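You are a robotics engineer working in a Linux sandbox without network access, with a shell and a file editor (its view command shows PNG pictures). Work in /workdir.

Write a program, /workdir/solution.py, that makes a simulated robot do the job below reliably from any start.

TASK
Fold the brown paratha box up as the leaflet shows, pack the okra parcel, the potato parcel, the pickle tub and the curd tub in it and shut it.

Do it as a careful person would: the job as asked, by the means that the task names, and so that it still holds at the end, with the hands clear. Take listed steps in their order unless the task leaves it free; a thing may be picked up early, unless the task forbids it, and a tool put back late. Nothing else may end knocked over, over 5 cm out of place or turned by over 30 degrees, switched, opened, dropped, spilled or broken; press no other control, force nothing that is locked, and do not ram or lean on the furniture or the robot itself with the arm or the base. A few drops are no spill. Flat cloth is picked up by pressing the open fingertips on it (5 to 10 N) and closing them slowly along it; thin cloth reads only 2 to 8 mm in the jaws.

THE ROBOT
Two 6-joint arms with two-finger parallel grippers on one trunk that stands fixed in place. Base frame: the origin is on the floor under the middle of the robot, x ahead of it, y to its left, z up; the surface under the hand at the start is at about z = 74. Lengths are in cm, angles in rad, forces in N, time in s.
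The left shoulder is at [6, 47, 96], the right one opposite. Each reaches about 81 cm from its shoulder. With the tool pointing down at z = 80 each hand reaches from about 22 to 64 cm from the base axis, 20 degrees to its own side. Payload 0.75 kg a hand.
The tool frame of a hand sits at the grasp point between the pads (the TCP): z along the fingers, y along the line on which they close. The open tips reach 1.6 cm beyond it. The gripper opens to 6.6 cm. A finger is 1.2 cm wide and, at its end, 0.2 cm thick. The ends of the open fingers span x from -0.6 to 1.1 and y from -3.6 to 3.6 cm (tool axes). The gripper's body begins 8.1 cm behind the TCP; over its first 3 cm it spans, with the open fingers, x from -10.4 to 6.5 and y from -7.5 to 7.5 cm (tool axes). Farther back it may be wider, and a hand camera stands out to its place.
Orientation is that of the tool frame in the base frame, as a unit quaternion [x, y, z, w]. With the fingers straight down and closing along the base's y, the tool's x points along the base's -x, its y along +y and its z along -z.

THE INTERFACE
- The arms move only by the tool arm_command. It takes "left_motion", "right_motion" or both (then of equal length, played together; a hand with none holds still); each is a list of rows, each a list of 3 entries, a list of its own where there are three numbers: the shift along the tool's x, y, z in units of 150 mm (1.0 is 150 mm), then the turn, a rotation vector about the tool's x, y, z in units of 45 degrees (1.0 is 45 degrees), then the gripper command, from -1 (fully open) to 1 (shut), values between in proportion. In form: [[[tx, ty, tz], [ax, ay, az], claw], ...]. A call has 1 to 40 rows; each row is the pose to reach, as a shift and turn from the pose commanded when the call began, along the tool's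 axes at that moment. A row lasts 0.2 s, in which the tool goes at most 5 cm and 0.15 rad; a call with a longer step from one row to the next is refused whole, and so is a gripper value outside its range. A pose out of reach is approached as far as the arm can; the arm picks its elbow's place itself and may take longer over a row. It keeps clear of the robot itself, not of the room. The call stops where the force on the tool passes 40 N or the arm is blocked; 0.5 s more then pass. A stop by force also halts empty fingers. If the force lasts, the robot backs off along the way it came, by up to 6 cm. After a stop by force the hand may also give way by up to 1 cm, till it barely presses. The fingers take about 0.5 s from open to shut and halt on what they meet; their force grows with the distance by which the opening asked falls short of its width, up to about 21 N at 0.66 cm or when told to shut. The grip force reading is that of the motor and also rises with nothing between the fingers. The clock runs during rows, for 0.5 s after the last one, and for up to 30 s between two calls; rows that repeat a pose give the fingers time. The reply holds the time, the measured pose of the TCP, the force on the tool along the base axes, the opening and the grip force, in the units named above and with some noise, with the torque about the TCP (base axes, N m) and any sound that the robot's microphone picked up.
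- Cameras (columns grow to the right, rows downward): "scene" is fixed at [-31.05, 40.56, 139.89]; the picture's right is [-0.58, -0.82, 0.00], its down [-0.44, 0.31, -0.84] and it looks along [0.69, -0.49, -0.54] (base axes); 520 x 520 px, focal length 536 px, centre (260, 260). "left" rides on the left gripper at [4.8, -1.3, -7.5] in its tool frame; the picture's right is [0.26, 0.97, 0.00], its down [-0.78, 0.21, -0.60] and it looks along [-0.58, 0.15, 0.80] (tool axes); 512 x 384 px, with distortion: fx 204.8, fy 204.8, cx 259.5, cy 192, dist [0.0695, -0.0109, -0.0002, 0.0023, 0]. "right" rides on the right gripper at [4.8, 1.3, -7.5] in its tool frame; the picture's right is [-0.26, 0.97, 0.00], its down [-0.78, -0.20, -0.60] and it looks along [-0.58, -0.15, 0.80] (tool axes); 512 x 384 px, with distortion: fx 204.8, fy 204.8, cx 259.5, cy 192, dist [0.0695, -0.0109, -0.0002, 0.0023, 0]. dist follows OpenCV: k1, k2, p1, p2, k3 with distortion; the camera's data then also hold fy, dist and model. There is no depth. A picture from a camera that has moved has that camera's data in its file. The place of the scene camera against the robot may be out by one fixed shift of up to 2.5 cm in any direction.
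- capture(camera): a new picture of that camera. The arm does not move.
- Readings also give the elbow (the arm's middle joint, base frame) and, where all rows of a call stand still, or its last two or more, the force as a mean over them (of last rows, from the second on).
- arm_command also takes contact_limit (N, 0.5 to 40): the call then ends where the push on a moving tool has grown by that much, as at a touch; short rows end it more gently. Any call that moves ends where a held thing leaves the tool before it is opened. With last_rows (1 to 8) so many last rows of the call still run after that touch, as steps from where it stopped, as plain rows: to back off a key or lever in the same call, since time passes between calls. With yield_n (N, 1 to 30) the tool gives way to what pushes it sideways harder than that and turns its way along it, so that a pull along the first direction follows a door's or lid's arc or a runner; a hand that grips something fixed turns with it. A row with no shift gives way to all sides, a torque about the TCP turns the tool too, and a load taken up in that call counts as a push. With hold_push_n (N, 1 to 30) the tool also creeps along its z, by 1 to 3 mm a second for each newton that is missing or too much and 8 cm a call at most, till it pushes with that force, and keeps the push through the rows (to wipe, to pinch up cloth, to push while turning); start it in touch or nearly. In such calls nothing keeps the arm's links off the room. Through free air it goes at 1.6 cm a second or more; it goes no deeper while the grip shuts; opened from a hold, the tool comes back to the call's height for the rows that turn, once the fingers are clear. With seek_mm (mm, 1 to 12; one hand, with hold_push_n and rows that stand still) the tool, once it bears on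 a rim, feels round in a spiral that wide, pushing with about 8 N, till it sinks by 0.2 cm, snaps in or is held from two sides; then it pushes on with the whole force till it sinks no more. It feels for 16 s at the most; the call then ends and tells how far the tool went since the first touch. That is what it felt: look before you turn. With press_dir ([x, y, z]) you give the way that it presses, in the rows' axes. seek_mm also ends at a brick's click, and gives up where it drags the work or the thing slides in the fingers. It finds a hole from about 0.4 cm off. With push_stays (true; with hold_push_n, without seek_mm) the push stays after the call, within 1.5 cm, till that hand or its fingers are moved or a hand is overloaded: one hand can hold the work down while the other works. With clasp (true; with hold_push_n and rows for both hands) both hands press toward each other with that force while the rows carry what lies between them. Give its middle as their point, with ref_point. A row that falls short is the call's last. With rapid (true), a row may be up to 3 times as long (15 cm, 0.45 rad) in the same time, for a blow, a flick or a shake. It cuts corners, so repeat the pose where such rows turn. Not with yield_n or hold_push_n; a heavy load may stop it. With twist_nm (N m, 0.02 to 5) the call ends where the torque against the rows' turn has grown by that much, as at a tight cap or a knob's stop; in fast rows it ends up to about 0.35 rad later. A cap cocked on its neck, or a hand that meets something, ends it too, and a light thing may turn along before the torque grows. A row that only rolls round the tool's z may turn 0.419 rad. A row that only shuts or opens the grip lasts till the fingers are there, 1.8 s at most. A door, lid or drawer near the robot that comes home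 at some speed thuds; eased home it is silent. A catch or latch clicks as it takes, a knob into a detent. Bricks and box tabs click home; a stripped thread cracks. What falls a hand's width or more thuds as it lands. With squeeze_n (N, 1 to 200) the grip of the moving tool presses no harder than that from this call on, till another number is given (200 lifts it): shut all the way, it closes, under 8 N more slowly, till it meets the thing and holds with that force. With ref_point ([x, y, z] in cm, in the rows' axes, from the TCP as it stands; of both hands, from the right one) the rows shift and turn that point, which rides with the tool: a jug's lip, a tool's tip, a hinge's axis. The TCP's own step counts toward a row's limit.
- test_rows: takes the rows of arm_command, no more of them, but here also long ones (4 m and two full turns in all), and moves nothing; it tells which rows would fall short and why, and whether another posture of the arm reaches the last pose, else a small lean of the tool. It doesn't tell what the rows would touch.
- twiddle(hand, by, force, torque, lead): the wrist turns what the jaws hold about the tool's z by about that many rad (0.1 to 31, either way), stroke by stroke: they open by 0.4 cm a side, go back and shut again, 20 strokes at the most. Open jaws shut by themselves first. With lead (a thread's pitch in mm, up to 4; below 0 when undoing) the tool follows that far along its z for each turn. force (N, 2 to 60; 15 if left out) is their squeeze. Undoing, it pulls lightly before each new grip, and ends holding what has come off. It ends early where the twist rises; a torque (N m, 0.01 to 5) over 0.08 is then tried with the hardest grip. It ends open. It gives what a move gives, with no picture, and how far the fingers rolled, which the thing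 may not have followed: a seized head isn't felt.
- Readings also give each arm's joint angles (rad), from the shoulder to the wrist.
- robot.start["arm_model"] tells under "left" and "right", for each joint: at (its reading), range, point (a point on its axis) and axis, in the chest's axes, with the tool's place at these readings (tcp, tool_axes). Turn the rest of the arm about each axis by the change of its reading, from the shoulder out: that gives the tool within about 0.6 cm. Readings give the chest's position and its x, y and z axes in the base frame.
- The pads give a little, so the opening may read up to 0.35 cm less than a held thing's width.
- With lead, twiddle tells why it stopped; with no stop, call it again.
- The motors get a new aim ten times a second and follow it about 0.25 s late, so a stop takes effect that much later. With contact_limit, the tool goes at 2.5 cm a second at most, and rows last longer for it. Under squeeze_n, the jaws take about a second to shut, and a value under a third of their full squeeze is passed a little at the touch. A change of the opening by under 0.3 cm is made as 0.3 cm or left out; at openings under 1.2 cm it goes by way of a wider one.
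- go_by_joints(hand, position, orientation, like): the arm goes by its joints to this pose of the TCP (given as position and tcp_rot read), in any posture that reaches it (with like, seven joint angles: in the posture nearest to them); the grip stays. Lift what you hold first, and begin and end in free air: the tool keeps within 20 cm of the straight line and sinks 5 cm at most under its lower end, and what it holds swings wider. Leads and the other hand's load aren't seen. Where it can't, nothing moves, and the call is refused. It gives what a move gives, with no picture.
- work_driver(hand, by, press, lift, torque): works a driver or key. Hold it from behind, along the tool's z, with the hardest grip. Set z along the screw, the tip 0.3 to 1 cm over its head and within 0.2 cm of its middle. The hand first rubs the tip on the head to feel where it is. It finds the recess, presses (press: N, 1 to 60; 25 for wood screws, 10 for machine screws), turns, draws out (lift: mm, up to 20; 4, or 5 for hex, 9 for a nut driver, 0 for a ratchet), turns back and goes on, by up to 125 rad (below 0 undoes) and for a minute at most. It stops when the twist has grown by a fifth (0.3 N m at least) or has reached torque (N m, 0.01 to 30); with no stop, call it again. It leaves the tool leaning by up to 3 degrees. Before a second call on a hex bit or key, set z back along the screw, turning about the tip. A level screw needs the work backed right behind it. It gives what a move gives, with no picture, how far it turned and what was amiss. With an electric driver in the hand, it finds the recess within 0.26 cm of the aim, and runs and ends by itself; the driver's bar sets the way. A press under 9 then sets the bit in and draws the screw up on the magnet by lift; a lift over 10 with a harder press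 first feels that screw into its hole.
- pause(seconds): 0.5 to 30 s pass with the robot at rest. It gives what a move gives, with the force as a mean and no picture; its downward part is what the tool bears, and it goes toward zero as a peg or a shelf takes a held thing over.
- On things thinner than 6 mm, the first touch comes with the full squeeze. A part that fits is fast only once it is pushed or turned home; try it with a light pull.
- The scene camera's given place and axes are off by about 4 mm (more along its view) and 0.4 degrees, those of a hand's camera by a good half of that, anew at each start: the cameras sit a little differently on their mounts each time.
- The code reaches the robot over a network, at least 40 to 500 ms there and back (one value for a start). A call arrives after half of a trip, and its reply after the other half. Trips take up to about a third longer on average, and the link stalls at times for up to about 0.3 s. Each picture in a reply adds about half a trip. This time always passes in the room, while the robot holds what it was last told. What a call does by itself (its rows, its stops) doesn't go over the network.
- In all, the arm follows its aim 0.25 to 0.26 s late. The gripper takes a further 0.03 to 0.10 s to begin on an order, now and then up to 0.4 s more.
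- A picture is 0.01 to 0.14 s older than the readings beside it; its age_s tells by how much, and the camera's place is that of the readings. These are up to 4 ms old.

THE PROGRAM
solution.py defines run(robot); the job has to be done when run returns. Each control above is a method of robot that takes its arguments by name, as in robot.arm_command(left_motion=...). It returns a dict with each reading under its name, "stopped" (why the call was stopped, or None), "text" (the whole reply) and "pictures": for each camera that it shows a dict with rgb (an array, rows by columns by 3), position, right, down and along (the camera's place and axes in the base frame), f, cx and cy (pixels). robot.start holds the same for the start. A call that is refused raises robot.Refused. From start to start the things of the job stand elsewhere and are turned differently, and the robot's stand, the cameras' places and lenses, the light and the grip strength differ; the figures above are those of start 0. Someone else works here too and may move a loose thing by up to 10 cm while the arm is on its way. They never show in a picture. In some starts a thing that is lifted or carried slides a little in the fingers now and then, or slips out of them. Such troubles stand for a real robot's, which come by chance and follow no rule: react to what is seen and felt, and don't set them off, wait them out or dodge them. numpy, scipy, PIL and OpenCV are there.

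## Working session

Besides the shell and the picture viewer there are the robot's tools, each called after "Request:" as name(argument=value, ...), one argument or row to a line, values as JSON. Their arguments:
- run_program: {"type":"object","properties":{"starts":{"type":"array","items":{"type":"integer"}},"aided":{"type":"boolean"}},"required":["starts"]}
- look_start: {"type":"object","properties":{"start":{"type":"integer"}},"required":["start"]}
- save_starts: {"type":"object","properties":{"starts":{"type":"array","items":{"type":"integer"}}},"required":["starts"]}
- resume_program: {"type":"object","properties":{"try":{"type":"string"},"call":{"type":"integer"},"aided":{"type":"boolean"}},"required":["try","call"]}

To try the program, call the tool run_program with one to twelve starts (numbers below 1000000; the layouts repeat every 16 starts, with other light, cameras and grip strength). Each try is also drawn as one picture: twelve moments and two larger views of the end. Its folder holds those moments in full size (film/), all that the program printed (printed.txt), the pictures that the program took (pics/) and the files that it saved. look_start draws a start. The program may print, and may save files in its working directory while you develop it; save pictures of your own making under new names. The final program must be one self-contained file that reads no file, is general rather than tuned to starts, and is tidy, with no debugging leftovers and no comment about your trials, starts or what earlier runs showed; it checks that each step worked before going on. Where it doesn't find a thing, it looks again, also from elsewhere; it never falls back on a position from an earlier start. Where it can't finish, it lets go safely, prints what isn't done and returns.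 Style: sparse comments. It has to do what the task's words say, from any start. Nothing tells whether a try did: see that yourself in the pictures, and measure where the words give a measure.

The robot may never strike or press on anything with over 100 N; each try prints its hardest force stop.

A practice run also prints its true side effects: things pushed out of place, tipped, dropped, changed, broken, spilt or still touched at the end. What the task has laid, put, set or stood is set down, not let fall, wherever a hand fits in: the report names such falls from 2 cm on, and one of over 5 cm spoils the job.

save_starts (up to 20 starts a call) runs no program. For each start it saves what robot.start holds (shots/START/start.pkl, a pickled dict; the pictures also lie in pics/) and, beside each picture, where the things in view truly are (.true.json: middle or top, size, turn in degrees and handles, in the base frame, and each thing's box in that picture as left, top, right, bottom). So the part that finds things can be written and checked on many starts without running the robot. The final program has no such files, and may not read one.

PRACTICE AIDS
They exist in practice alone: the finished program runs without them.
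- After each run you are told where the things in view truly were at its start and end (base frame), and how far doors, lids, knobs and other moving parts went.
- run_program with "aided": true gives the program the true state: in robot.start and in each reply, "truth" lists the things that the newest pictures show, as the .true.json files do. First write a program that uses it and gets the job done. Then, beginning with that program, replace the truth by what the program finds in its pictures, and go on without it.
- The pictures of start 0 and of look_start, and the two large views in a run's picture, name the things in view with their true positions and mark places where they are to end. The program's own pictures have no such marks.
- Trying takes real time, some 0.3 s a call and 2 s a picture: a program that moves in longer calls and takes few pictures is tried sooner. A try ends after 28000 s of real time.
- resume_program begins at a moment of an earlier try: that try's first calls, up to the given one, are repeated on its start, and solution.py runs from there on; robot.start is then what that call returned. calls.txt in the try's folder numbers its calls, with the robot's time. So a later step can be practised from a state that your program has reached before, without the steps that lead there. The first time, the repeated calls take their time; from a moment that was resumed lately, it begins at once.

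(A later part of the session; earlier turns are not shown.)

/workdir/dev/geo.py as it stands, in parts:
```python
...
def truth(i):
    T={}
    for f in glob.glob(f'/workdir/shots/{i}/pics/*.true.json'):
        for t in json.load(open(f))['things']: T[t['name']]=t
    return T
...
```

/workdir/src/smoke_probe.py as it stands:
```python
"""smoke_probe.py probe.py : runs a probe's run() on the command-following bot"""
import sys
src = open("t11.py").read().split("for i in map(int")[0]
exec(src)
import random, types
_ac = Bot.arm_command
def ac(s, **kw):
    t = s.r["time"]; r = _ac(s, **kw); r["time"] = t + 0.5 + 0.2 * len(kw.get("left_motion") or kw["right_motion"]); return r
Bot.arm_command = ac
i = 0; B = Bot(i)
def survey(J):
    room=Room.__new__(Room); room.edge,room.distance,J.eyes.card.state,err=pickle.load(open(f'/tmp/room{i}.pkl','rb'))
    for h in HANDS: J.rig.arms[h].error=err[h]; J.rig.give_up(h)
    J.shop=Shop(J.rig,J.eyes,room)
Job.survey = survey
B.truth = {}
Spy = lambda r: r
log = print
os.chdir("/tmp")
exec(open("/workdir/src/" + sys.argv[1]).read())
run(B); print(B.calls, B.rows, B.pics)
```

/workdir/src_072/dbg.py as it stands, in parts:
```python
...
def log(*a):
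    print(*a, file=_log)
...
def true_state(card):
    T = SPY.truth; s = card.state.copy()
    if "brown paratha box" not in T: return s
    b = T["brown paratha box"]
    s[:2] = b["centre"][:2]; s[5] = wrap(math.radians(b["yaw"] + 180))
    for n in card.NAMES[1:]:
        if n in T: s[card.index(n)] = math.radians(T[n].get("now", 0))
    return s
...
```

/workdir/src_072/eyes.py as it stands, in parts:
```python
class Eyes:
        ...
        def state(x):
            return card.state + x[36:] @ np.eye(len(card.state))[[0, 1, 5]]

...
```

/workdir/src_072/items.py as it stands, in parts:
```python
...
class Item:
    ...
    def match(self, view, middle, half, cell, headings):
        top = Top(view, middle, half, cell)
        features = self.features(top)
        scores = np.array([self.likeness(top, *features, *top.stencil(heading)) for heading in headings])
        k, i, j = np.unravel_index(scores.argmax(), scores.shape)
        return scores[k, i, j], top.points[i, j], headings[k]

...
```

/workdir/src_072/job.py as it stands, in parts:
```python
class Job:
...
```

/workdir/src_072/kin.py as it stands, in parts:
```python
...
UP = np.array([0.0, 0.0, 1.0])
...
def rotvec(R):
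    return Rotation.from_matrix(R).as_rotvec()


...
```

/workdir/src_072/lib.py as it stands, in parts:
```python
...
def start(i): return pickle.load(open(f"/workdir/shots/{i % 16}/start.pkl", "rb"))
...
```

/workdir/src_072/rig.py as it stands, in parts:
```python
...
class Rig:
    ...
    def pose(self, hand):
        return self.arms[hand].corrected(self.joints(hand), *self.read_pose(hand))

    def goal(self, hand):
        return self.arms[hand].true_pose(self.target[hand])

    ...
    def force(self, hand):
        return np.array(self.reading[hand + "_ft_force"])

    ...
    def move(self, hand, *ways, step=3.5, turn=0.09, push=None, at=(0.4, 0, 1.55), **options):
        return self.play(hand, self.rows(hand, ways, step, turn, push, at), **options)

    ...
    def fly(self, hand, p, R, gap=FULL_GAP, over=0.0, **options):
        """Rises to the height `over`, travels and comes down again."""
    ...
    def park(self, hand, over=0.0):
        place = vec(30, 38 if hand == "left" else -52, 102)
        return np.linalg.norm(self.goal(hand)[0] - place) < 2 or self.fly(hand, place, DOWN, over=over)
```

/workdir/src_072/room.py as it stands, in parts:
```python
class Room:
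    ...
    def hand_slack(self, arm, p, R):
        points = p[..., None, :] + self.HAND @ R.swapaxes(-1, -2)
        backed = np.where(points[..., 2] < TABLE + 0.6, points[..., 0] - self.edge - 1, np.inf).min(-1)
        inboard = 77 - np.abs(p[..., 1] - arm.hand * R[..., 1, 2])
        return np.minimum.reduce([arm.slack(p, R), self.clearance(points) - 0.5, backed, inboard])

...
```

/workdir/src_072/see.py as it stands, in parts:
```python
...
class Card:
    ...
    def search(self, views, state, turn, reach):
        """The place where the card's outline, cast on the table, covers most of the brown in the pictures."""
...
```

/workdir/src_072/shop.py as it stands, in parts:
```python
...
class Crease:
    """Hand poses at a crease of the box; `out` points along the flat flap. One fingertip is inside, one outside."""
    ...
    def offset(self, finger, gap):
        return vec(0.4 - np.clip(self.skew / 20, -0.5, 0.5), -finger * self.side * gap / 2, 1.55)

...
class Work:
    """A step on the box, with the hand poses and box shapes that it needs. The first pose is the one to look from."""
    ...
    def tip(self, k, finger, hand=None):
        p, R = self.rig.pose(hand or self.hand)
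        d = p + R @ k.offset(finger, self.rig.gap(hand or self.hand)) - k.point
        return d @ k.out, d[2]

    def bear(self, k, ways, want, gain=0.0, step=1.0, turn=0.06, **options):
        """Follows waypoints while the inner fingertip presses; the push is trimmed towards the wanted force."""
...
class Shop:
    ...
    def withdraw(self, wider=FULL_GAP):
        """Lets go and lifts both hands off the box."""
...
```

```bash
cd /workdir; ls runs/076_start29 runs/076_start29/film | head -40; cat src/lib.py | head -40; cat src/h1.py
```

```text
runs/076_start29:
calls.txt
film
film.png
hooks.txt
log.txt
p0001.pkl
p0002.pkl
p0007.pkl
p0009.pkl
p0011.pkl
p0013.pkl
p0015.pkl
p0017.pkl
p0019.pkl
p0021.pkl
p0023.pkl
p0026.pkl
p0028.pkl
p0030.pkl
p0032.pkl
p0034.pkl
p0036.pkl
p0038.pkl
p0040.pkl
p0042.pkl
pics
printed.txt
solution.py

runs/076_start29/film:
00_0s.png
01_30s.png
02_59s.png
03_98s.png
04_126s.png
05_159s.png
06_199s.png
07_247s.png
08_307s.png
"""Offline harness."""
import os, sys, pickle, glob, time, json
D = os.path.dirname(os.path.abspath(__file__))
for _f in os.environ.get("PARTS", "kin.py rig.py see.py eyes.py room.py shop.py works.py items.py pack.py job.py").split():
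    if os.path.exists(f"{D}/{_f}"): exec(compile(open(f"{D}/{_f}").read(), _f, "exec"))
np.set_printoptions(precision=2, suppress=True, linewidth=200)
def start(i): return pickle.load(open(f"/workdir/shots/{i % 16}/start.pkl", "rb"))
class Fake:
    def __init__(s, i): s.start = start(i)
def load(f):
    d = pickle.load(open(f, "rb"))
    if d["pic"]["rgb"].ndim < 3: d["pic"]["rgb"] = cv2.imdecode(d["pic"]["rgb"], 1)
    return d
def true_state(card, T):
    b = T["brown paratha box"]; s = np.zeros(len(card.state))
    s[:2] = b["centre"][:2]; s[5] = wrap(math.radians(b["yaw"] + 180))
    for n in card.NAMES[1:]:
        if n in T: s[card.index(n)] = math.radians(T[n].get("now", 0))
    return s
def replay(run, i, last=20):
    fs = sorted(glob.glob(f"/workdir/runs/{run:03d}_start{i}/p*.pkl"))[:last]
    ds = [load(f) for f in fs]
    rig = Rig(Fake(i)); E = Eyes(rig)
    for h in HANDS: rig.arms[h].error = ds[-1]["error"][h]
    E.card.state = ds[-1]["state"]
    V = [View(d["pic"], rig.arms[d["pic"]["camera"]], E.tints[d["pic"]["camera"]]) for d in ds if d["pic"]["camera"] in HANDS]
    return rig, E, V, ds[-1]["truth"]
def view_of(f, i):
    d = load(f); h = d["pic"]["camera"]; arm = Arm(h, start(i)); arm.error = d["error"][h]
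    return View(d["pic"], arm, d["tints"].astype(float)), d
def draw(card, view, state=None, scale=1.5, extra=()):
    im = cv2.resize(view.rgb[:, :, ::-1] * (0.6 + 0.4 * view.clear[..., None]), None, fx=scale, fy=scale, interpolation=cv2.INTER_CUBIC).clip(0, 255).astype(np.uint8)
    for s, col in [(card.state if state is None else state, (0, 255, 0))] + [(e, (0, 0, 255)) for e in extra]:
        for q in card.outline_in(view, s)[1]: cv2.circle(im, tuple(int(v) for v in np.round((q + .5) * scale - .5)), 1, col, -1)
    return im[::-1, ::-1].copy()
def sheet(ims, cols, out="/workdir/v/m.png"):
    ims = list(ims) + [ims[0] * 0] * (-len(ims) % cols)
    cv2.imwrite(out, np.vstack([np.hstack(ims[i:i + cols]) for i in range(0, len(ims), cols)]))
import glob,re
for d in sorted(glob.glob("/workdir/runs/0[4-7]*_start*")):
    try: L=open(d+"/log.txt").read().split("\n")
    except: continue
    up=False; n=0; last=""
    for i,l in enumerate(L):
        if l.startswith("TAKE"): n+=1; last=l
        m=re.search(r"\| \[(\S+), (\S+), (\S+)\]",l)
        if m:
            z=float(m[3])
            if z>77.5 and not up: print(d.split("/")[-1],l.split()[0],"z",z,last[:60])
            up=z>77.5 if z>77.5 or z<74.5 else up
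    tot=globals().get("tot",0)+n
print(tot)
```

```bash
cd /workdir/src; ./lg.py 76 6 187 225 "" | cut -c1-130; sed -n 1,21p lg.py
```

```text
187 r2 1.0,-3.8,4.7 e-0.2,-0.2,-0.3 F3,3,-2 g4.12/0  | 36.0,-14.0 -5 
188 r9 2.0,-21.8,5.7 e-0.2,-0.2,0.1 F-4,-2,2 g4.12/0  | 36.0,-14.0 -5 
189 r2 2.0,-21.8,3.1 e-0.2,-0.2,0.1 F-4,-2,2 g4.12/0  | 36.0,-14.0 -5 
190 r2 2.0,-21.7,2.6 e-0.2,-0.2,-0.1 F-5,-3,8 g4.06/0  | 36.0,-14.0 -5 
191 r2 2.1,-21.7,2.5 e-0.1,-0.2,-0.3 F-1,-2,16 g3.98/0  | 36.0,-14.0 -5 
192 r3 2.1,-21.8,2.3 e-0.1,-0.2,-0.4 F0,-1,30 g3.86/0  | 36.0,-14.0 -5 
193 r7 1.2,-21.7,3.3 e0.1,-0.2,-0.3 F7,2,18 g6.36/0  | 36.0,-14.0 -5 
194 r2 1.3,-21.6,5.5 e-0.2,-0.2,-0.4 F5,4,-4 g6.52/0  | 35.8,-14.1 -5 4
195 r11 -0.9,-21.6,1.9 e-0.2,-0.1,-0.2 F3,3,-4 g6.52/0  | 35.8,-14.0 -5 
196 r5 -1.4,-21.7,2.3 e-0.2,-0.1,-0.2 F-0,4,8 g6.5/0  | 35.8,-14.0 -5 
197 r2 -1.2,-21.7,4.3 e-0.2,-0.1,-0.3 F0,-1,-4 g6.52/0  | 35.8,-14.0 -5 
198 r3 -0.7,-21.8,2.2 e-0.1,-0.2,0.1 F-3,-1,2 g6.1/0  | 35.8,-14.0 -5 
199 r2 -0.7,-21.7,1.7 e-0.2,-0.2,-0.1 F-2,-2,5 g6.08/0  | 35.8,-14.0 -5 
200 r2 -0.7,-21.7,1.6 e-0.2,-0.1,-0.2 F-3,-1,16 g6.05/0  | 35.8,-14.0 -5 
201 r15 2.2,-21.7,2.5 e-0.1,-0.2,-0.3 F-3,-1,26 g4.09/0  | 35.7,-14.0 -5 
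202 r7 1.4,-21.7,3.4 e0.0,-0.1,-0.2 F8,3,12 g6.44/0  | 35.7,-14.0 -5 
203 r2 1.4,-21.6,5.7 e-0.1,-0.2,-0.3 F4,3,-4 g6.55/0  | 35.5,-14.1 -5 5
204 r11 -0.8,-21.6,1.8 e-0.2,-0.1,-0.3 F2,2,-3 g6.55/0  | 35.5,-14.1 -5 
205 r5 -1.3,-21.5,2.3 e-0.2,-0.1,-0.1 F2,2,6 g6.5/0  | 35.5,-14.1 -5 
206 r2 -0.9,-21.5,4.4 e-0.1,-0.1,-0.2 F-0,-1,-4 g6.55/0  | 35.4,-14.2 -5 
207 r9 0.5,-3.6,4.9 e-0.2,-0.0,0.0 F1,1,2 g4.14/0  | 35.4,-14.2 -5 
208 r2 0.5,-3.7,2.4 e-0.2,-0.1,0.0 F1,0,1 g4.14/0  | 35.4,-14.2 -5 
209 r2 0.4,-3.8,1.8 e-0.3,-0.2,-0.2 F1,0,10 g4.09/0  | 35.4,-14.2 -5 
210 r2 0.4,-3.8,1.8 e-0.3,-0.2,-0.3 F-0,-1,18 g4.09/0  | 35.4,-14.2 -5 
211 r5 0.5,-3.8,1.8 e-1.1,-0.2,-0.3 F-15,-5,37 g3.86/0  | 35.4,-14.2 -5 
212 r3 -0.7,-1.7,7.0 e-1.3,2.0,2.5 F1,0,-3 g3.75/0  | 35.3,-14.1 -5 
213 r11 1.5,-19.6,7.7 e-0.7,2.0,2.1 F-3,-1,2 g4.17/0  | 35.3,-14.1 -5 
214 r2 1.5,-19.5,5.2 e-0.7,2.1,2.1 F-4,-3,2 g4.17/0  | 35.3,-14.1 -5 
215 r2 1.6,-19.4,4.5 e-0.6,2.1,1.7 F-2,-1,3 g4.17/0  | 35.3,-14.1 -5 
216 r2 1.6,-19.4,4.0 e-0.7,2.1,1.3 F0,0,2 g4.17/0  | 35.3,-14.1 -5 
217 r3 1.5,-19.4,3.8 e-0.7,2.1,1.0 F0,-0,3 g4.17/0  | 35.3,-14.1 -5 
218 r7 -0.1,-19.6,4.8 e-0.9,2.0,1.2 F4,2,-2 g6.47/0  | 35.3,-14.1 -5 
219 r2 0.0,-19.5,7.7 e-0.8,2.0,1.6 F4,3,-3 g6.47/0  | 35.3,-14.1 -5 
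220 r11 -0.6,-1.5,7.8 e-1.3,2.1,3.0 F-0,0,2 g4.17/0  | 35.3,-14.1 -5 
221 r2 -0.5,-1.4,5.2 e-1.2,2.2,2.8 F1,1,2 g4.17/0  | 35.3,-14.1 -5 
222 r2 -0.8,-1.7,4.3 e-1.5,1.9,2.2 F1,0,2 g4.17/0  | 35.3,-14.1 -5 
223 r2 -1.2,-2.1,3.5 e-1.9,1.5,1.4 F-1,0,1 g4.17/0  | 35.3,-14.1 -5 
224 r5 0.4,-3.7,2.0 e-1.2,-0.2,-0.1 F-4,-4,2 g4.17/0  | 35.3,-14.1 -5 
225 r3 -0.8,-1.3,7.1 e-1.2,2.3,2.6 F3,4,-2 g4.17/0  | 35.3,-14.1 -5 
#!/usr/bin/env python3
"""lg.py run start from to [angles regex]: compact call log in the box frame"""
import sys,re,glob,math,numpy as np
d=glob.glob("/workdir/runs/%03d_start%s"%(int(sys.argv[1]),sys.argv[2]))[0]
a,b=int(sys.argv[3]),int(sys.argv[4]); keep=sys.argv[5].split(",") if len(sys.argv)>5 else None
num=lambda s:np.array([float(v) for v in re.findall(r"-?\d+\.?\d*(?:e-?\d+)?",s)])
for l in open(d+"/log.txt"):
    l=re.sub(r"  +"," ",l.strip())
    m=re.match(r"(\d+) t([\d.]+) (\w) (\d+) at \[(.*?)\] err \[(.*?)\] \[(.*?)\] F \[(.*?)\] gap (\S+) (\S+) ?(.*?)(?:\| \[(.*?)\] (\S+) ?(.*))?$",l)
    if m:
        n=int(m[1])
        if not a<=n<=b: continue
        c=num(m[12]) if m[12] else np.array([0,0,74]); h=math.radians(float(m[13] or 0)); B=np.array([[math.cos(h),math.sin(h),0],[-math.sin(h),math.cos(h),0],[0,0,1]])
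        p=B@(num(m[5])-(c[0],c[1],74)); e=B@num(m[6]); F=B@num(m[8])
        ang=" ".join(w for w in (m[14] or "").split() if keep is None or w.split("=")[0] in keep or "=" not in w)
        ex=re.sub(r"stopped in row (\d+) \(.*?\): the (held|force|push|\w+).*",r"STOP\1:\2",m[11])
        f=lambda v,k:",".join("%.*f"%(k,x) for x in v)
        print(n,m[3]+m[4],f(p,1),"e"+f(e,1),"F"+f(F,0),"g%s/%.0f"%(m[9],float(m[10])),ex[:40],"|",f(c[:2],1),m[13],ang)
    else:
        m=re.match(r"[A-Z]+ (\d+)",l)
        if m and a<=int(m[1])<=b: print(l[:150])
```

```bash
cd /workdir/src; cat > h3.py <<'EOF'
import glob,re,collections,numpy as np
out=collections.defaultdict(list)
for d in sorted(glob.glob("/workdir/runs/072_start*")+glob.glob("/workdir/runs/06[5-9]_start*")):
    try: L=open(d+"/log.txt").read().split("\n")
    except: continue
    pos=None;mode=None
    for l in L:
        if l.startswith("TAKE"):
            m=re.match(r"TAKE \d+ (.*?) rest (\d+) inside (\S+)",l); name,rest,ins=m[1],int(m[2]),float(m[3])
        m=re.search(r"gap (\S+) .*\| \[(\S+), (\S+), (\S+)\] (\S+) (\d+(?= ))?",l)
        if m:
            cur=np.array([float(m[2]),float(m[3]),float(m[5])/4]); gap=float(m[1])
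            if mode: tilt=max(tilt,int(m[6] or 0))
        if l.startswith("BEND"): mode=(name.replace("left ","").replace("right ",""),int(l.split()[-1]),gap); p0=cur; tilt=0
        if l.startswith("SEE") and mode:
            out[(mode[0],"<60" if mode[1]<60 else "<128" if mode[1]<128 else "hi","open" if mode[2]>1.6 else "shut")].append((np.linalg.norm(cur-p0),tilt)); mode=None
for k,v in sorted(out.items()):
    v=np.array(v); print(k,len(v),"move med %.2f p90 %.2f max %.1f"%(np.median(v[:,0]),np.percentile(v[:,0],90),v[:,0].max()),"tilted",(v[:,1]>0).sum())
EOF
python3 h3.py; ./lg.py 72 38 236 247 rs,ls | cut -c1-140
```

```text
('front wall', '<128', 'open') 30 move med 0.25 p90 0.71 max 1.2 tilted 0
('front wall', '<60', 'open') 35 move med 0.32 p90 0.81 max 1.1 tilted 0
('inner wall', '<128', 'open') 63 move med 0.51 p90 1.11 max 2.7 tilted 0
('inner wall', '<60', 'open') 54 move med 0.20 p90 0.53 max 1.6 tilted 10
('inner wall', 'hi', 'shut') 38 move med 0.32 p90 0.51 max 0.8 tilted 0
('lid flap', '<128', 'open') 45 move med 0.32 p90 0.86 max 2.5 tilted 1
('lid flap', '<128', 'shut') 1 move med 1.70 p90 1.70 max 1.7 tilted 1
('lid flap', '<60', 'open') 48 move med 0.10 p90 0.42 max 1.2 tilted 3
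('lid wing', '<128', 'open') 32 move med 0.33 p90 1.58 max 11.7 tilted 4
('lid wing', '<60', 'open') 126 move med 0.10 p90 0.29 max 0.8 tilted 3
('lid wing', 'hi', 'shut') 57 move med 0.50 p90 1.57 max 8.6 tilted 5
('side', '<128', 'open') 98 move med 0.51 p90 1.45 max 10.9 tilted 1
('side', '<60', 'open') 146 move med 0.10 p90 0.48 max 1.0 tilted 0
('side', 'hi', 'open') 3 move med 1.42 p90 1.47 max 1.5 tilted 0
('side', 'hi', 'shut') 62 move med 0.29 p90 0.53 max 2.1 tilted 0
236 r2 11.0,1.9,1.4 e-0.2,-0.3,-0.3 F-0,-1,8 g6.5/0  | 37.5,-11.8 -7 ls=17 rs=92
237 r2 11.0,1.9,1.4 e-0.2,-0.3,-0.3 F4,3,16 g6.5/0  | 37.5,-11.8 -7 ls=17 rs=92
TAKE 237 left side rest 19 inside 1.7 depth 1.80 skew 0
238 r5 10.6,2.0,1.9 e-0.1,-0.3,-0.2 F10,5,19 g6.32/9  | 37.5,-11.8 -7 ls=29 rs=92
239 r4 10.1,1.9,2.3 e-0.1,-0.3,-0.3 F6,3,25 g6.16/10  | 37.5,-11.8 -7 ls=41 rs=92
240 r4 9.6,1.9,2.7 e-0.1,-0.3,-0.2 F6,2,22 g5.85/8  | 37.5,-11.8 -7 ls=53 rs=92
241 r4 9.3,1.9,2.8 e0.1,-0.3,-0.2 F6,5,22 g5.41/8  | 37.5,-11.8 -7 ls=63 rs=92
242 r4 9.0,1.9,2.9 e0.4,-0.3,-0.3 F8,-1,28 g4.99/9  | 37.4,-11.8 -7 ls=72 rs=92
BEND 242 to 70
243 r5 10.1,2.0,3.1 e-0.1,-0.4,-0.5 F-1,1,6 g5.69/0 STOP3:force | 36.8,-12.0 -6 ls=35 rs=91
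244 r17 10.2,1.9,15.9 e-0.3,0.4,0.3 F3,6,-2 g6.5/0  | 26.7,-9.9 -5 23 ls=35 rs=91
SEE 247 r1 share 0.29 [38.89 -7.79] -10 err [12.19 2.41] -3.5 ls=33/35 rbe=-0/-37
```

```bash
cd /workdir/src; cat > h4.py <<'EOF'
import json,glob,collections,re
import numpy as np
C=collections.Counter()
for f in sorted(glob.glob('../runs/076_start*/hooks.txt')):
    Z={}
    for l in open(f.replace("hooks.txt","log.txt")):
        m=re.match(r"(\d+) t\S+ \w (\d+) at \[\s*(\S+)\s+(\S+)\s+([\d.]+)\s*\].*\| \[(\S+), (\S+), (\S+)\] (\S+) (\d+(?= ))?",l)
        if m: Z[int(m[1])]=(int(m[2]),float(m[5]),float(m[8]),int(m[10] or 0))
    rs=[json.loads(l) for l in open(f)]
    for r,n in zip(rs,rs[1:]):
        if r['up']>1.5 and r['panel']=='floor' and r['strip']==1:
            c=n['call']; C[(Z[c-2][2],)]+=1
print(C)
EOF
python3 h4.py; grep -E "^(68|69|70|71) " ../runs/076_start22/log.txt | cut -c1-200
```

```text
Counter({(74.1,): 110})
68 t130.3 r 2 at [ 39.22 -16.92  78.77] err [-0.27 -0.12 -0.33] [-0.5  0.6  0.1] F [ 4.6  3.  -3.2] gap 3.89 0.0 | [37.5, -13.1, 76.1] -6 8 
69 t133.1 r 11 at [ 37.42 -16.58  75.92] err [-0.29  0.02 -0.23] [-0.3  0.7  0.4] F [ 4.9  3.5 -2.3] gap 3.88 0.1 | [37.5, -13.2, 74.1] -6  rfe=1 rs=1
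70 t134.9 r 5 at [ 36.74 -16.9   75.96] err [-0.47 -0.34 -0.24] [-0.8  0.6 -0.1] F [0.9 1.7 6.7] gap 3.88 0.1 | [37.5, -13.2, 74.1] -6  rfe=1 rs=1
71 t136.0 r 2 at [ 37.45 -16.77  78.15] err [ 0.04 -0.19 -0.32] [-0.4  0.1  0.2] F [-0.5  0.6 -3.3] gap 3.88 0.1 | [37.5, -13.3, 74.1] -6  rfe=1 rs=1
```

```bash
cd /workdir/src; cat > probes/hook2.py <<'EOF'

import json
def lifted():
    b = SPY.truth.get("brown paratha box", {})
    now = lambda n: abs(SPY.truth.get(n, {}).get("now", 0))
    return max(10 * (b.get("centre", (0, 0, 74.1))[2] - 74.1), b.get("tilt", 0) or 0, now("back wall"), now("lid"))
def trial(w, rnd, out_file):
    rig, hand, card = w.rig, w.hand, w.card
    if "brown paratha box" in SPY.truth: card.state[[0, 1, 5]] = true_state(card)[[0, 1, 5]]
    for _ in range(120):
        panel, s, skew = rnd.choice(("lid", "floor")), w.s, rnd.choice((0, 0, 10, -10, 20, -20))
        k = Crease(card, (-2.5 * s, -22 if panel == "lid" else -4), (s, 0), s, skew)
        if min(w.shop.room.hand_slack(rig.arms[hand], *k.pose(-1, 0, 0.2, l, g)[:2]) for l, g in ((-10, 6.6), (48, 4), (48, 6.6))) > 0.8: break
    else: return False
    L, X = rnd.choice([(l, l) for l in (36, 38, 40, 42, 43, 44, 45, 46)] + [(48, 20), (48, 30), (48, 38), (48, 42)])
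    g = rnd.choice((1.2, 4.2, 6.4))
    rec = dict(call=SPY.calls, panel=panel, s=s, skew=skew, L=L, X=X, g=g); w.trim = np.zeros(3)
    if hand in rig.adrift or np.linalg.norm(rig.goal(hand)[0] - k.point) > 9 or np.linalg.norm(rotvec(rig.goal(hand)[1].T @ k.pose(-1, 0, 0, 25, g)[1])) > 1.2: w.shop.fly(hand, *k.pose(-1, 0, 3, 25, g))
    w.move(k.pose(-1, 0, 2.5, 25, g), k.pose(-1, 0, 0.5, 25, g), turn=0.14, squeeze_n=200)
    def lean():
        f = rig.pose(hand)[1][:, 2]; return math.degrees(math.atan2(f @ k.out, -f[2]))
    ok = w.bear(k, [k.pose(-1, 0, 0.17, 25, g)] * 2, -12 * UP)
    ok = ok and w.bear(k, [k.pose(-1, 0, 0.17, L, g)] * 2, -25 * UP - 3 * k.out)
    rec.update(lean=lean(), F=rig.force(hand)[2])
    along = w.tip(k, -1)[0]
    if X != L: ok = ok and w.bear(k, [k.pose(-1, along, 0.17, X, g)], -14 * UP, turn=0.09)
    rig.move(hand, k.pose(-1, along, 1.0, X, g), k.pose(-1, along, 2.6, X, g))
    rec.update(ok=ok, up=lifted(), lean2=lean())
    if rec["up"] > 1.5:
        rig.move(hand, k.pose(-1, along, 2.6, 30, g)); rec["up30"] = lifted()
        if lifted() > 1.5: rig.move(hand, k.pose(-1, along, 2.6, 15, g)); rec["up15"] = lifted()
        if lifted() > 1.5: rig.move(hand, k.pose(-1, along, 2.6, 0, g)); rec["up0"] = lifted()
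        for n in range(3):
            if lifted() < 1.5: break
            rig.move(hand, k.pose(-1, along, 0.6, 0, 4.2))
            rig.move(hand, *[k.pose(1, along + 4.2, 0.17, -l, 4.2) for l in (0, 4, 8, 12, 16)], push=-(8 + 6 * n) * UP, at=k.offset(1, 4.2))
            rig.move(hand, k.pose(1, along + 4.2, 2.6, -10, 4.2))
            rec["strip"] = n + 1
        rec["after"] = lifted()
    print(json.dumps(rec, default=float), file=out_file)
    return rec.get("after", 0) < 1.5

def run(robot):
    global SPY
    SPY = Spy(robot); job = SPY.job = Job(SPY)
    job.survey(); shop, rig = job.shop, job.rig
    rnd = random.Random(int(1000 * robot.start["right_position"][0]))
    rig.park("left", shop.over)
    w = Work(shop); w.s = -1
    out_file = open("hooks.txt", "w", buffering=1)
    bad, t0 = 0, rig.reading["time"]
    while rig.reading["time"] < t0 + 230 and bad < 6:
        try:
            if not trial(w, rnd, out_file): bad += 1; w.s = -w.s
        except Balked:
            shop.withdraw()
    log("END")
EOF
./mk.sh kin.py rig.py see.py eyes.py room.py shop.py works.py items.py pack.py job.py dbg.py probes/hook2.py; python3 smoke_probe.py probes/hook2.py 2>&1 | tail -3
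```

```text
END
194 697 0
```

Request:
run_program(
  starts=[3,4,6,8,11,13,15,19,20,22,27,29],
  aided=true,
)

```text
start 3: the program ran to its end; ended at 308 s after 194 calls; force stops 0; side effects: none; picture: runs/077_start3/film.png
truly, at the start (base frame, cm): brown paratha box middle [36.4, -29.6, 74.1], turned -166.0 degrees; okra parcel middle [37.1, 1.5, 75.6], turned 24.0 degrees; brown paratha box inside top [36.4, -29.8, 74.2], turned -166.0 degrees; potato parcel middle [43.2, 4.3, 75.6], turned 26.0 degrees; pickle tub middle [31.7, 12.6, 75.8], turned 25.0 degrees; curd tub middle [38.3, 15.6, 75.8], turned 25.0 degrees; order tray middle [38.1, 7.3, 74.6], turned 25.0 degrees; brown paratha box back wall middle [39.3, -41.9, 74.1], turned to -0.0 degrees (shut 90.0, open 0.0); brown paratha box left side middle [48.2, -26.8, 74.1], turned to 0.0 degrees (shut 90.0, open 0.0); brown paratha box right side middle [24.5, -32.5, 74.1], turned to 0.0 degrees (shut 90.0, open 0.0); brown paratha box front wall middle [33.4, -17.4, 74.1], turned to -0.0 degrees (shut 90.0, open 0.0); brown paratha box left back ear middle [51.1, -38.9, 74.1], turned to 0.0 degrees (shut 90.0, open 0.0); brown paratha box wall top middle [32.7, -14.7, 74.1], turned to -0.0 degrees (shut 90.0, open 0.0); brown paratha box right back ear middle [27.4, -44.6, 74.1], turned to 0.0 degrees (shut 90.0, open 0.0); brown paratha box inner wall middle [32.1, -11.9, 74.1], turned to 0.0 degrees (shut 90.0, open 0.0); brown paratha box left front ear middle [45.2, -14.5, 74.1], turned to -0.0 degrees (shut 90.0, open 0.0)
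truly, at the end (base frame, cm): brown paratha box middle [33.5, -30.6, 74.1], turned -167.0 degrees; okra parcel middle [37.1, 1.5, 75.6], turned 24.0 degrees; brown paratha box inside top [33.5, -30.7, 74.2], turned -167.0 degrees; potato parcel middle [43.2, 4.3, 75.6], turned 26.0 degrees; pickle tub middle [31.7, 12.6, 75.8], turned 25.0 degrees; curd tub middle [38.3, 15.6, 75.8], turned 25.0 degrees; brown paratha box lid middle [39.2, -54.7, 74.1], turned to 0.0 degrees (shut 90.0, open 0.0); brown paratha box back wall middle [36.4, -42.8, 74.1], turned to -0.1 degrees (shut 90.0, open 0.0); brown paratha box left lid wing middle [50.3, -52.5, 74.1], turned to 0.3 degrees (shut 90.0, open 0.0); brown paratha box right lid wing middle [28.2, -57.7, 74.1], turned to 0.1 degrees (shut 90.0, open 0.0); brown paratha box left back ear middle [48.2, -40.0, 74.1], turned to 0.1 degrees (shut 90.0, open 0.0); brown paratha box lid flap middle [41.9, -66.2, 74.1], turned to 0.1 degrees (shut 90.0, open 0.0); brown paratha box right back ear middle [24.5, -45.5, 74.1], turned to 0.1 degrees (shut 90.0, open 0.0); brown paratha box left side middle [45.4, -27.8, 74.1], turned to 0.1 degrees (shut 90.0, open 0.0); brown paratha box right side middle [21.6, -33.4, 74.1], turned to 0.1 degrees (shut 90.0, open 0.0); leaflet middle [65.5, -32.9, 87.3], turned -85.0 degrees
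truly, parts that move: brown paratha box back wall turns from 90 (shut) to 0 (open) degrees: -0 at the start, -0.3 to 3.8 on the way, -0.1 at the end; brown paratha box left side turns from 90 (shut) to 0 (open) degrees: 0 at the start, 0 to 0.1 on the way, 0.1 at the end; brown paratha box right side turns from 90 (shut) to 0 (open) degrees: 0 at the start, 0 to 0.1 on the way, 0.1 at the end; brown paratha box front wall turns from 90 (shut) to 0 (open) degrees: -0 at the start, -0 to 0.8 on the way, 0.2 at the end; brown paratha box left back ear turns from 90 (shut) to 0 (open) degrees: 0 at the start, 0 to 0.1 on the way, 0.1 at the end; brown paratha box wall top turns from 90 (shut) to 0 (open) degrees: -0 at the start, -0 to 0.3 on the way, 0.3 at the end; brown paratha box right back ear turns from 90 (shut) to 0 (open) degrees: 0 at the start, 0 to 0.1 on the way, 0.1 at the end; brown paratha box inner wall turns from 90 (shut) to 0 (open) degrees: 0 at the start, 0 to 0.2 on the way, 0.2 at the end

start 4: the program ran to its end; ended at 337 s after 168 calls; force stops 0; side effects: none; picture: runs/077_start4/film.png
truly, at the start (base frame, cm): brown paratha box middle [43.6, -25.6, 74.1], turned 175.0 degrees; okra parcel middle [63.8, 14.5, 75.6], turned 148.0 degrees; brown paratha box inside top [43.6, -25.7, 74.2], turned 175.0 degrees; potato parcel middle [58.0, 18.1, 75.6], turned 149.0 degrees; pickle tub middle [57.6, 3.9, 75.8], turned 149.0 degrees; curd tub middle [51.4, 7.7, 75.8], turned 149.0 degrees; brown paratha box right side middle [31.4, -24.5, 74.1], turned to 0.0 degrees (shut 90.0, open 0.0); brown paratha box right front ear middle [32.6, -11.9, 74.1], turned to -0.0 degrees (shut 90.0, open 0.0); brown paratha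 box front wall middle [44.7, -13.1, 74.1], turned to -0.0 degrees (shut 90.0, open 0.0); brown paratha box wall top middle [45.0, -10.3, 74.1], turned to -0.0 degrees (shut 90.0, open 0.0); brown paratha box inner wall middle [45.2, -7.5, 74.1], turned to -0.0 degrees (shut 90.0, open 0.0); order tray middle [58.4, 12.2, 74.6], turned 149.0 degrees; brown paratha box right back ear middle [30.3, -37.0, 74.1], turned to 0.0 degrees (shut 90.0, open 0.0); brown paratha box back wall middle [42.5, -38.1, 74.1], turned to -0.0 degrees (shut 90.0, open 0.0); brown paratha box left side middle [55.8, -26.7, 74.1], turned to 0.0 degrees (shut 90.0, open 0.0); brown paratha box left front ear middle [56.9, -14.1, 74.1], turned to -0.0 degrees (shut 90.0, open 0.0)
truly, at the end (base frame, cm): brown paratha box middle [41.2, -26.8, 74.1], turned 176.0 degrees; okra parcel middle [63.8, 14.5, 75.6], turned 148.0 degrees; brown paratha box inside top [41.2, -26.9, 74.2], turned 176.0 degrees; potato parcel middle [58.0, 18.1, 75.6], turned 149.0 degrees; pickle tub middle [57.6, 3.9, 75.8], turned 149.0 degrees; curd tub middle [51.4, 7.7, 75.8], turned 149.0 degrees; brown paratha box back wall middle [40.3, -39.3, 74.1], turned to 0.0 degrees (shut 90.0, open 0.0); brown paratha box left side middle [53.4, -27.7, 74.1], turned to 0.1 degrees (shut 90.0, open 0.0); brown paratha box left back ear middle [52.4, -40.1, 74.2], turned to 1.1 degrees (shut 90.0, open 0.0); brown paratha box right side middle [29.0, -25.9, 74.1], turned to 0.9 degrees (shut 90.0, open 0.0); brown paratha box front wall middle [42.1, -14.2, 74.1], turned to 0.5 degrees (shut 90.0, open 0.0); brown paratha box right back ear middle [28.1, -38.4, 74.2], turned to 1.3 degrees (shut 90.0, open 0.0);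 brown paratha box wall top middle [42.3, -11.4, 74.1], turned to 0.2 degrees (shut 90.0, open 0.0); brown paratha box left front ear middle [54.2, -15.0, 74.1], turned to -0.0 degrees (shut 90.0, open 0.0); brown paratha box right front ear middle [29.9, -13.3, 74.2], turned to 0.2 degrees (shut 90.0, open 0.0); brown paratha box inner wall middle [42.5, -8.6, 74.2], turned to 0.1 degrees (shut 90.0, open 0.0)
truly, parts that move: brown paratha box right side turns from 90 (shut) to 0 (open) degrees: 0 at the start, 0 to 1.3 on the way, 0.9 at the end; brown paratha box right front ear turns from 90 (shut) to 0 (open) degrees: -0 at the start, -0 to 1.3 on the way, 0.2 at the end; brown paratha box front wall turns from 90 (shut) to 0 (open) degrees: -0 at the start, -0.3 to 1.3 on the way, 0.5 at the end; brown paratha box wall top turns from 90 (shut) to 0 (open) degrees: -0 at the start, -0 to 0.2 on the way, 0.2 at the end; brown paratha box inner wall turns from 90 (shut) to 0 (open) degrees: -0 at the start, -0 to 0.1 on the way, 0.1 at the end; brown paratha box right back ear turns from 90 (shut) to 0 (open) degrees: 0 at the start, 0 to 1.3 on the way, 1.3 at the end; brown paratha box back wall turns from 90 (shut) to 0 (open) degrees: -0 at the start, -1 to 4 on the way, 0 at the end; brown paratha box left side turns from 90 (shut) to 0 (open) degrees: 0 at the start, 0 to 0.1 on the way, 0.1 at the end

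start 6: the program ran to its end; ended at 316 s after 201 calls; force stops 0; side effects: none; picture: runs/077_start6/film.png
truly, at the start (base frame, cm): brown paratha box middle [38.6, -13.0, 74.1], turned 173.0 degrees; okra parcel middle [44.7, 30.8, 75.6], turned -138.0 degrees; brown paratha box inside top [38.6, -13.2, 74.2], turned 173.0 degrees; potato parcel middle [39.7, 26.2, 75.6], turned -136.0 degrees; pickle tub middle [53.2, 21.9, 75.8], turned -137.0 degrees; curd tub middle [47.9, 17.0, 75.8], turned -137.0 degrees; order tray middle [45.5, 25.0, 74.6], turned -137.0 degrees; brown paratha box inner wall middle [40.8, 5.0, 74.1], turned to -0.0 degrees (shut 90.0, open 0.0); brown paratha box wall top middle [40.4, 2.3, 74.1], turned to -0.0 degrees (shut 90.0, open 0.0); brown paratha box right side middle [26.5, -11.6, 74.1], turned to 0.0 degrees (shut 90.0, open 0.0); brown paratha box front wall middle [40.1, -0.6, 74.1], turned to -0.0 degrees (shut 90.0, open 0.0); brown paratha box right front ear middle [28.0, 1.0, 74.1], turned to -0.0 degrees (shut 90.0, open 0.0); brown paratha box right back ear middle [25.0, -24.0, 74.1], turned to 0.0 degrees (shut 90.0, open 0.0); brown paratha box left front ear middle [52.2, -1.9, 74.1], turned to -0.0 degrees (shut 90.0, open 0.0); brown paratha box back wall middle [37.1, -25.5, 74.1], turned to -0.0 degrees (shut 90.0, open 0.0); brown paratha box left side middle [50.7, -14.5, 74.1], turned to 0.0 degrees (shut 90.0, open 0.0)
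truly, at the end (base frame, cm): brown paratha box middle [36.9, -14.1, 74.1], turned 174.0 degrees; okra parcel middle [44.7, 30.8, 75.6], turned -138.0 degrees; brown paratha box inside top [36.9, -14.3, 74.2], turned 174.0 degrees; potato parcel middle [39.7, 26.2, 75.6], turned -136.0 degrees; pickle tub middle [53.2, 21.9, 75.8], turned -137.0 degrees; curd tub middle [47.9, 17.0, 75.8], turned -137.0 degrees; brown paratha box back wall middle [35.7, -26.6, 74.1], turned to -0.0 degrees (shut 90.0, open 0.0); brown paratha box left side middle [49.1, -15.4, 74.1], turned to 0.1 degrees (shut 90.0, open 0.0); brown paratha box right side middle [24.8, -12.9, 74.1], turned to 0.8 degrees (shut 90.0, open 0.0); brown paratha box left back ear middle [47.8, -27.8, 74.2], turned to 1.1 degrees (shut 90.0, open 0.0); brown paratha box right back ear middle [23.6, -25.3, 74.2], turned to 1.2 degrees (shut 90.0, open 0.0); brown paratha box front wall middle [38.2, -1.6, 74.1], turned to 0.2 degrees (shut 90.0, open 0.0); brown paratha box wall top middle [38.5, 1.2, 74.1], turned to -0.1 degrees (shut 90.0, open 0.0); brown paratha box left front ear middle [50.3, -2.8, 74.1], turned to 0.3 degrees (shut 90.0, open 0.0); brown paratha box right front ear middle [26.1, -0.3, 74.1], turned to 0.1 degrees (shut 90.0, open 0.0); brown paratha box lid middle [34.4, -38.8, 74.1], turned to 0.0 degrees (shut 90.0, open 0.0)
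truly, parts that move: brown paratha box inner wall turns from 90 (shut) to 0 (open) degrees: -0 at the start, -0 to 0.2 on the way, 0.1 at the end; brown paratha box wall top turns from 90 (shut) to 0 (open) degrees: -0 at the start, -0.1 to 0.2 on the way, -0.1 at the end; brown paratha box right side turns from 90 (shut) to 0 (open) degrees: 0 at the start, 0 to 1.3 on the way, 0.8 at the end; brown paratha box front wall turns from 90 (shut) to 0 (open) degrees: -0 at the start, -0.1 to 0.3 on the way, 0.2 at the end; brown paratha box right front ear turns from 90 (shut) to 0 (open) degrees: -0 at the start, -0.1 to 0.5 on the way, 0.1 at the end; brown paratha box right back ear turns from 90 (shut) to 0 (open) degrees: 0 at the start, 0 to 1.3 on the way, 1.2 at the end; brown paratha box left front ear turns from 90 (shut) to 0 (open) degrees: -0 at the start, -0 to 1 on the way, 0.3 at the end; brown paratha box back wall turns from 90 (shut) to 0 (open) degrees: -0 at the start, -1 to 2.9 on the way, -0 at the end

start 8: the program ran to its end; ended at 321 s after 202 calls; force stops 0; side effects: none; picture: runs/077_start8/film.png
truly, at the start (base frame, cm): brown paratha box middle [42.5, -11.5, 74.1], turned 164.0 degrees; okra parcel middle [57.1, 20.8, 75.7], turned 146.0 degrees; brown paratha box inside top [42.5, -11.6, 74.2], turned 164.0 degrees; potato parcel middle [51.4, 24.6, 75.7], turned 148.0 degrees; pickle tub middle [50.6, 10.4, 76.0], turned 147.0 degrees; curd tub middle [44.6, 14.4, 76.0], turned 147.0 degrees; brown paratha box right side middle [30.7, -8.2, 74.1], turned to 0.0 degrees (shut 90.0, open 0.0); brown paratha box right front ear middle [34.2, 3.9, 74.1], turned to -0.0 degrees (shut 90.0, open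 0.0); order tray middle [51.7, 18.7, 74.8], turned 147.0 degrees; brown paratha box right back ear middle [27.4, -20.3, 74.1], turned to 0.0 degrees (shut 90.0, open 0.0); brown paratha box front wall middle [45.9, 0.6, 74.1], turned to -0.0 degrees (shut 90.0, open 0.0); brown paratha box wall top middle [46.6, 3.3, 74.1], turned to -0.0 degrees (shut 90.0, open 0.0); brown paratha box inner wall middle [47.4, 6.0, 74.1], turned to -0.0 degrees (shut 90.0, open 0.0); brown paratha box back wall middle [39.1, -23.6, 74.1], turned to 0.0 degrees (shut 90.0, open 0.0); brown paratha box left side middle [54.3, -14.8, 74.1], turned to 0.0 degrees (shut 90.0, open 0.0); brown paratha box right lid wing middle [24.8, -32.7, 74.1], turned to 0.0 degrees (shut 90.0, open 0.0)
truly, at the end (base frame, cm): brown paratha box middle [41.0, -12.4, 74.1], turned 164.0 degrees; okra parcel middle [56.5, 20.1, 75.7], turned 143.0 degrees; brown paratha box inside top [41.0, -12.5, 74.2], turned 164.0 degrees; potato parcel middle [51.0, 24.1, 75.7], turned 145.0 degrees; pickle tub middle [49.5, 10.0, 76.0], turned 144.0 degrees; curd tub middle [43.7, 14.2, 76.0], turned 144.0 degrees; brown paratha box lid middle [34.1, -36.2, 74.1], turned to 0.0 degrees (shut 90.0, open 0.0); brown paratha box right lid wing middle [23.1, -33.4, 74.1], turned to 0.2 degrees (shut 90.0, open 0.0); brown paratha box back wall middle [37.5, -24.5, 74.1], turned to -0.0 degrees (shut 90.0, open 0.0); brown paratha box right back ear middle [25.9, -21.0, 74.1], turned to 0.0 degrees (shut 90.0, open 0.0); brown paratha box left lid wing middle [44.9, -39.7, 74.1], turned to 0.3 degrees (shut 90.0, open 0.0); brown paratha box lid flap middle [30.8, -47.5, 74.1], turned to 0.6 degrees (shut 90.0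, open 0.0); brown paratha box left back ear middle [49.2, -27.8, 74.1], turned to 0.0 degrees (shut 90.0, open 0.0); brown paratha box right side middle [29.3, -9.0, 74.1], turned to 0.1 degrees (shut 90.0, open 0.0); brown paratha box left side middle [52.8, -15.8, 74.1], turned to 0.1 degrees (shut 90.0, open 0.0); brown paratha box front wall middle [44.5, -0.3, 74.1], turned to 0.2 degrees (shut 90.0, open 0.0)
truly, parts that move: brown paratha box right side turns from 90 (shut) to 0 (open) degrees: 0 at the start, 0 to 0.1 on the way, 0.1 at the end; brown paratha box right front ear turns from 90 (shut) to 0 (open) degrees: -0 at the start, -0 to 1 on the way, 0.9 at the end; brown paratha box right back ear turns from 90 (shut) to 0 (open) degrees: 0 at the start, 0 to 0.1 on the way, 0 at the end; brown paratha box front wall turns from 90 (shut) to 0 (open) degrees: -0 at the start, -0 to 1.2 on the way, 0.2 at the end; brown paratha box wall top turns from 90 (shut) to 0 (open) degrees: -0 at the start, -0.3 to 2.2 on the way, -0.1 at the end; brown paratha box inner wall turns from 90 (shut) to 0 (open) degrees: -0 at the start, -0.2 to 2.3 on the way, -0.1 at the end; brown paratha box back wall turns from 90 (shut) to 0 (open) degrees: 0 at the start, -4.6 to 0.1 on the way, -0 at the end; brown paratha box left side turns from 90 (shut) to 0 (open) degrees: 0 at the start, 0 to 0.1 on the way, 0.1 at the end

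start 11: the program ran to its end; ended at 311 s after 214 calls; force stops 0; side effects: none; picture: runs/077_start11/film.png
truly, at the start (base frame, cm): brown paratha box middle [41.9, -17.5, 74.1], turned -179.0 degrees; okra parcel middle [46.7, 21.5, 75.6], turned 119.0 degrees; brown paratha box inside top [41.9, -17.7, 74.2], turned -179.0 degrees; potato parcel middle [43.3, 27.4, 75.6], turned 121.0 degrees; pickle tub middle [36.1, 15.2, 75.8], turned 120.0 degrees; curd tub middle [32.5, 21.5, 75.8], turned 120.0 degrees; brown paratha box front wall middle [41.7, -5.0, 74.1], turned to -0.0 degrees (shut 90.0, open 0.0); brown paratha box wall top middle [41.6, -2.1, 74.1], turned to -0.0 degrees (shut 90.0, open 0.0); brown paratha box right side middle [29.7, -17.7, 74.1], turned to 0.0 degrees (shut 90.0, open 0.0); brown paratha box right front ear middle [29.5, -5.1, 74.1], turned to -0.0 degrees (shut 90.0, open 0.0); brown paratha box inner wall middle [41.6, 0.7, 74.1], turned to -0.0 degrees (shut 90.0, open 0.0); brown paratha box left side middle [54.1, -17.4, 74.1], turned to 0.0 degrees (shut 90.0, open 0.0); brown paratha box left front ear middle [53.8, -4.7, 74.1], turned to -0.0 degrees (shut 90.0, open 0.0); brown paratha box back wall middle [42.1, -30.1, 74.1], turned to -0.0 degrees (shut 90.0, open 0.0); brown paratha box right back ear middle [29.9, -30.2, 74.1], turned to 0.0 degrees (shut 90.0, open 0.0); brown paratha box left back ear middle [54.2, -29.9, 74.1], turned to 0.0 degrees (shut 90.0, open 0.0)
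truly, at the end (base frame, cm): brown paratha box middle [38.8, -19.7, 74.1], turned 180.0 degrees; okra parcel middle [46.7, 21.5, 75.6], turned 119.0 degrees; brown paratha box inside top [38.8, -19.9, 74.2], turned 180.0 degrees; potato parcel middle [43.3, 27.4, 75.6], turned 121.0 degrees; pickle tub middle [36.1, 15.2, 75.8], turned 120.0 degrees; curd tub middle [32.5, 21.5, 75.8], turned 120.0 degrees; brown paratha box lid middle [38.7, -44.5, 74.1], turned to 0.0 degrees (shut 90.0, open 0.0); brown paratha box back wall middle [38.7, -32.3, 74.1], turned to -0.0 degrees (shut 90.0, open 0.0); brown paratha box left lid wing middle [50.1, -44.9, 74.1], turned to 0.3 degrees (shut 90.0, open 0.0); brown paratha box right lid wing middle [27.4, -44.9, 74.1], turned to 0.3 degrees (shut 90.0, open 0.0); brown paratha box left back ear middle [50.9, -32.3, 74.1], turned to 0.1 degrees (shut 90.0, open 0.0); brown paratha box lid flap middle [38.7, -56.3, 74.1], turned to 0.1 degrees (shut 90.0, open 0.0); brown paratha box right back ear middle [26.6, -32.2, 74.2], turned to 0.1 degrees (shut 90.0, open 0.0); brown paratha box left side middle [51.0, -19.8, 74.1], turned to 0.1 degrees (shut 90.0, open 0.0); brown paratha box right side middle [26.5, -19.7, 74.2], turned to 1.1 degrees (shut 90.0, open 0.0); order tray middle [40.8, 22.1, 74.6], turned 120.0 degrees
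truly, parts that move: brown paratha box front wall turns from 90 (shut) to 0 (open) degrees: -0 at the start, -0.2 to 0.8 on the way, 0.3 at the end; brown paratha box wall top turns from 90 (shut) to 0 (open) degrees: -0 at the start, -0 to 0.2 on the way, 0 at the end; brown paratha box right side turns from 90 (shut) to 0 (open) degrees: 0 at the start, 0 to 1.2 on the way, 1.1 at the end; brown paratha box right front ear turns from 90 (shut) to 0 (open) degrees: -0 at the start, -0 to 1.9 on the way, 0.8 at the end; brown paratha box inner wall turns from 90 (shut) to 0 (open) degrees: -0 at the start, -0 to 0.1 on the way, -0 at the end; brown paratha box left side turns from 90 (shut) to 0 (open) degrees: 0 at the start, -0.1 to 0.1 on the way, 0.1 at the end; brown paratha box left front ear turns from 90 (shut) to 0 (open) degrees: -0 at the start, -0 to 1.3 on the way, 0.4 at the end; brown paratha box back wall turns from 90 (shut) to 0 (open) degrees: -0 at the start, -3.8 to 3.9 on the way, -0 at the end

start 13: the program ran to its end; ended at 318 s after 187 calls; force stops 0; side effects: none; picture: runs/077_start13/film.png
truly, at the start (base frame, cm): brown paratha box middle [39.3, -15.7, 74.1], turned -170.0 degrees; okra parcel middle [36.0, 13.5, 75.7], turned -9.0 degrees; brown paratha box inside top [39.3, -15.8, 74.2], turned -170.0 degrees; potato parcel middle [42.7, 12.6, 75.7], turned -7.0 degrees; pickle tub middle [37.4, 25.7, 75.8], turned -8.0 degrees; curd tub middle [44.6, 24.8, 75.8], turned -8.0 degrees; brown paratha box right front ear middle [25.2, -5.2, 74.1], turned to -0.0 degrees (shut 90.0, open 0.0); brown paratha box front wall middle [37.2, -3.3, 74.1], turned to 0.1 degrees (shut 90.0, open 0.0);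 brown paratha box right side middle [27.2, -17.7, 74.1], turned to -0.0 degrees (shut 90.0, open 0.0); brown paratha box wall top middle [36.7, -0.5, 74.1], turned to -0.1 degrees (shut 90.0, open 0.0); order tray middle [40.0, 17.8, 74.8], turned -8.0 degrees; brown paratha box inner wall middle [36.3, 2.3, 74.1], turned to -0.1 degrees (shut 90.0, open 0.0); brown paratha box left front ear middle [49.2, -1.2, 74.1], turned to -0.0 degrees (shut 90.0, open 0.0); brown paratha box right back ear middle [29.3, -30.0, 74.1], turned to -0.0 degrees (shut 90.0, open 0.0); brown paratha box left side middle [51.3, -13.7, 74.1], turned to 0.0 degrees (shut 90.0, open 0.0); brown paratha box back wall middle [41.4, -28.1, 74.1], turned to 0.0 degrees (shut 90.0, open 0.0)
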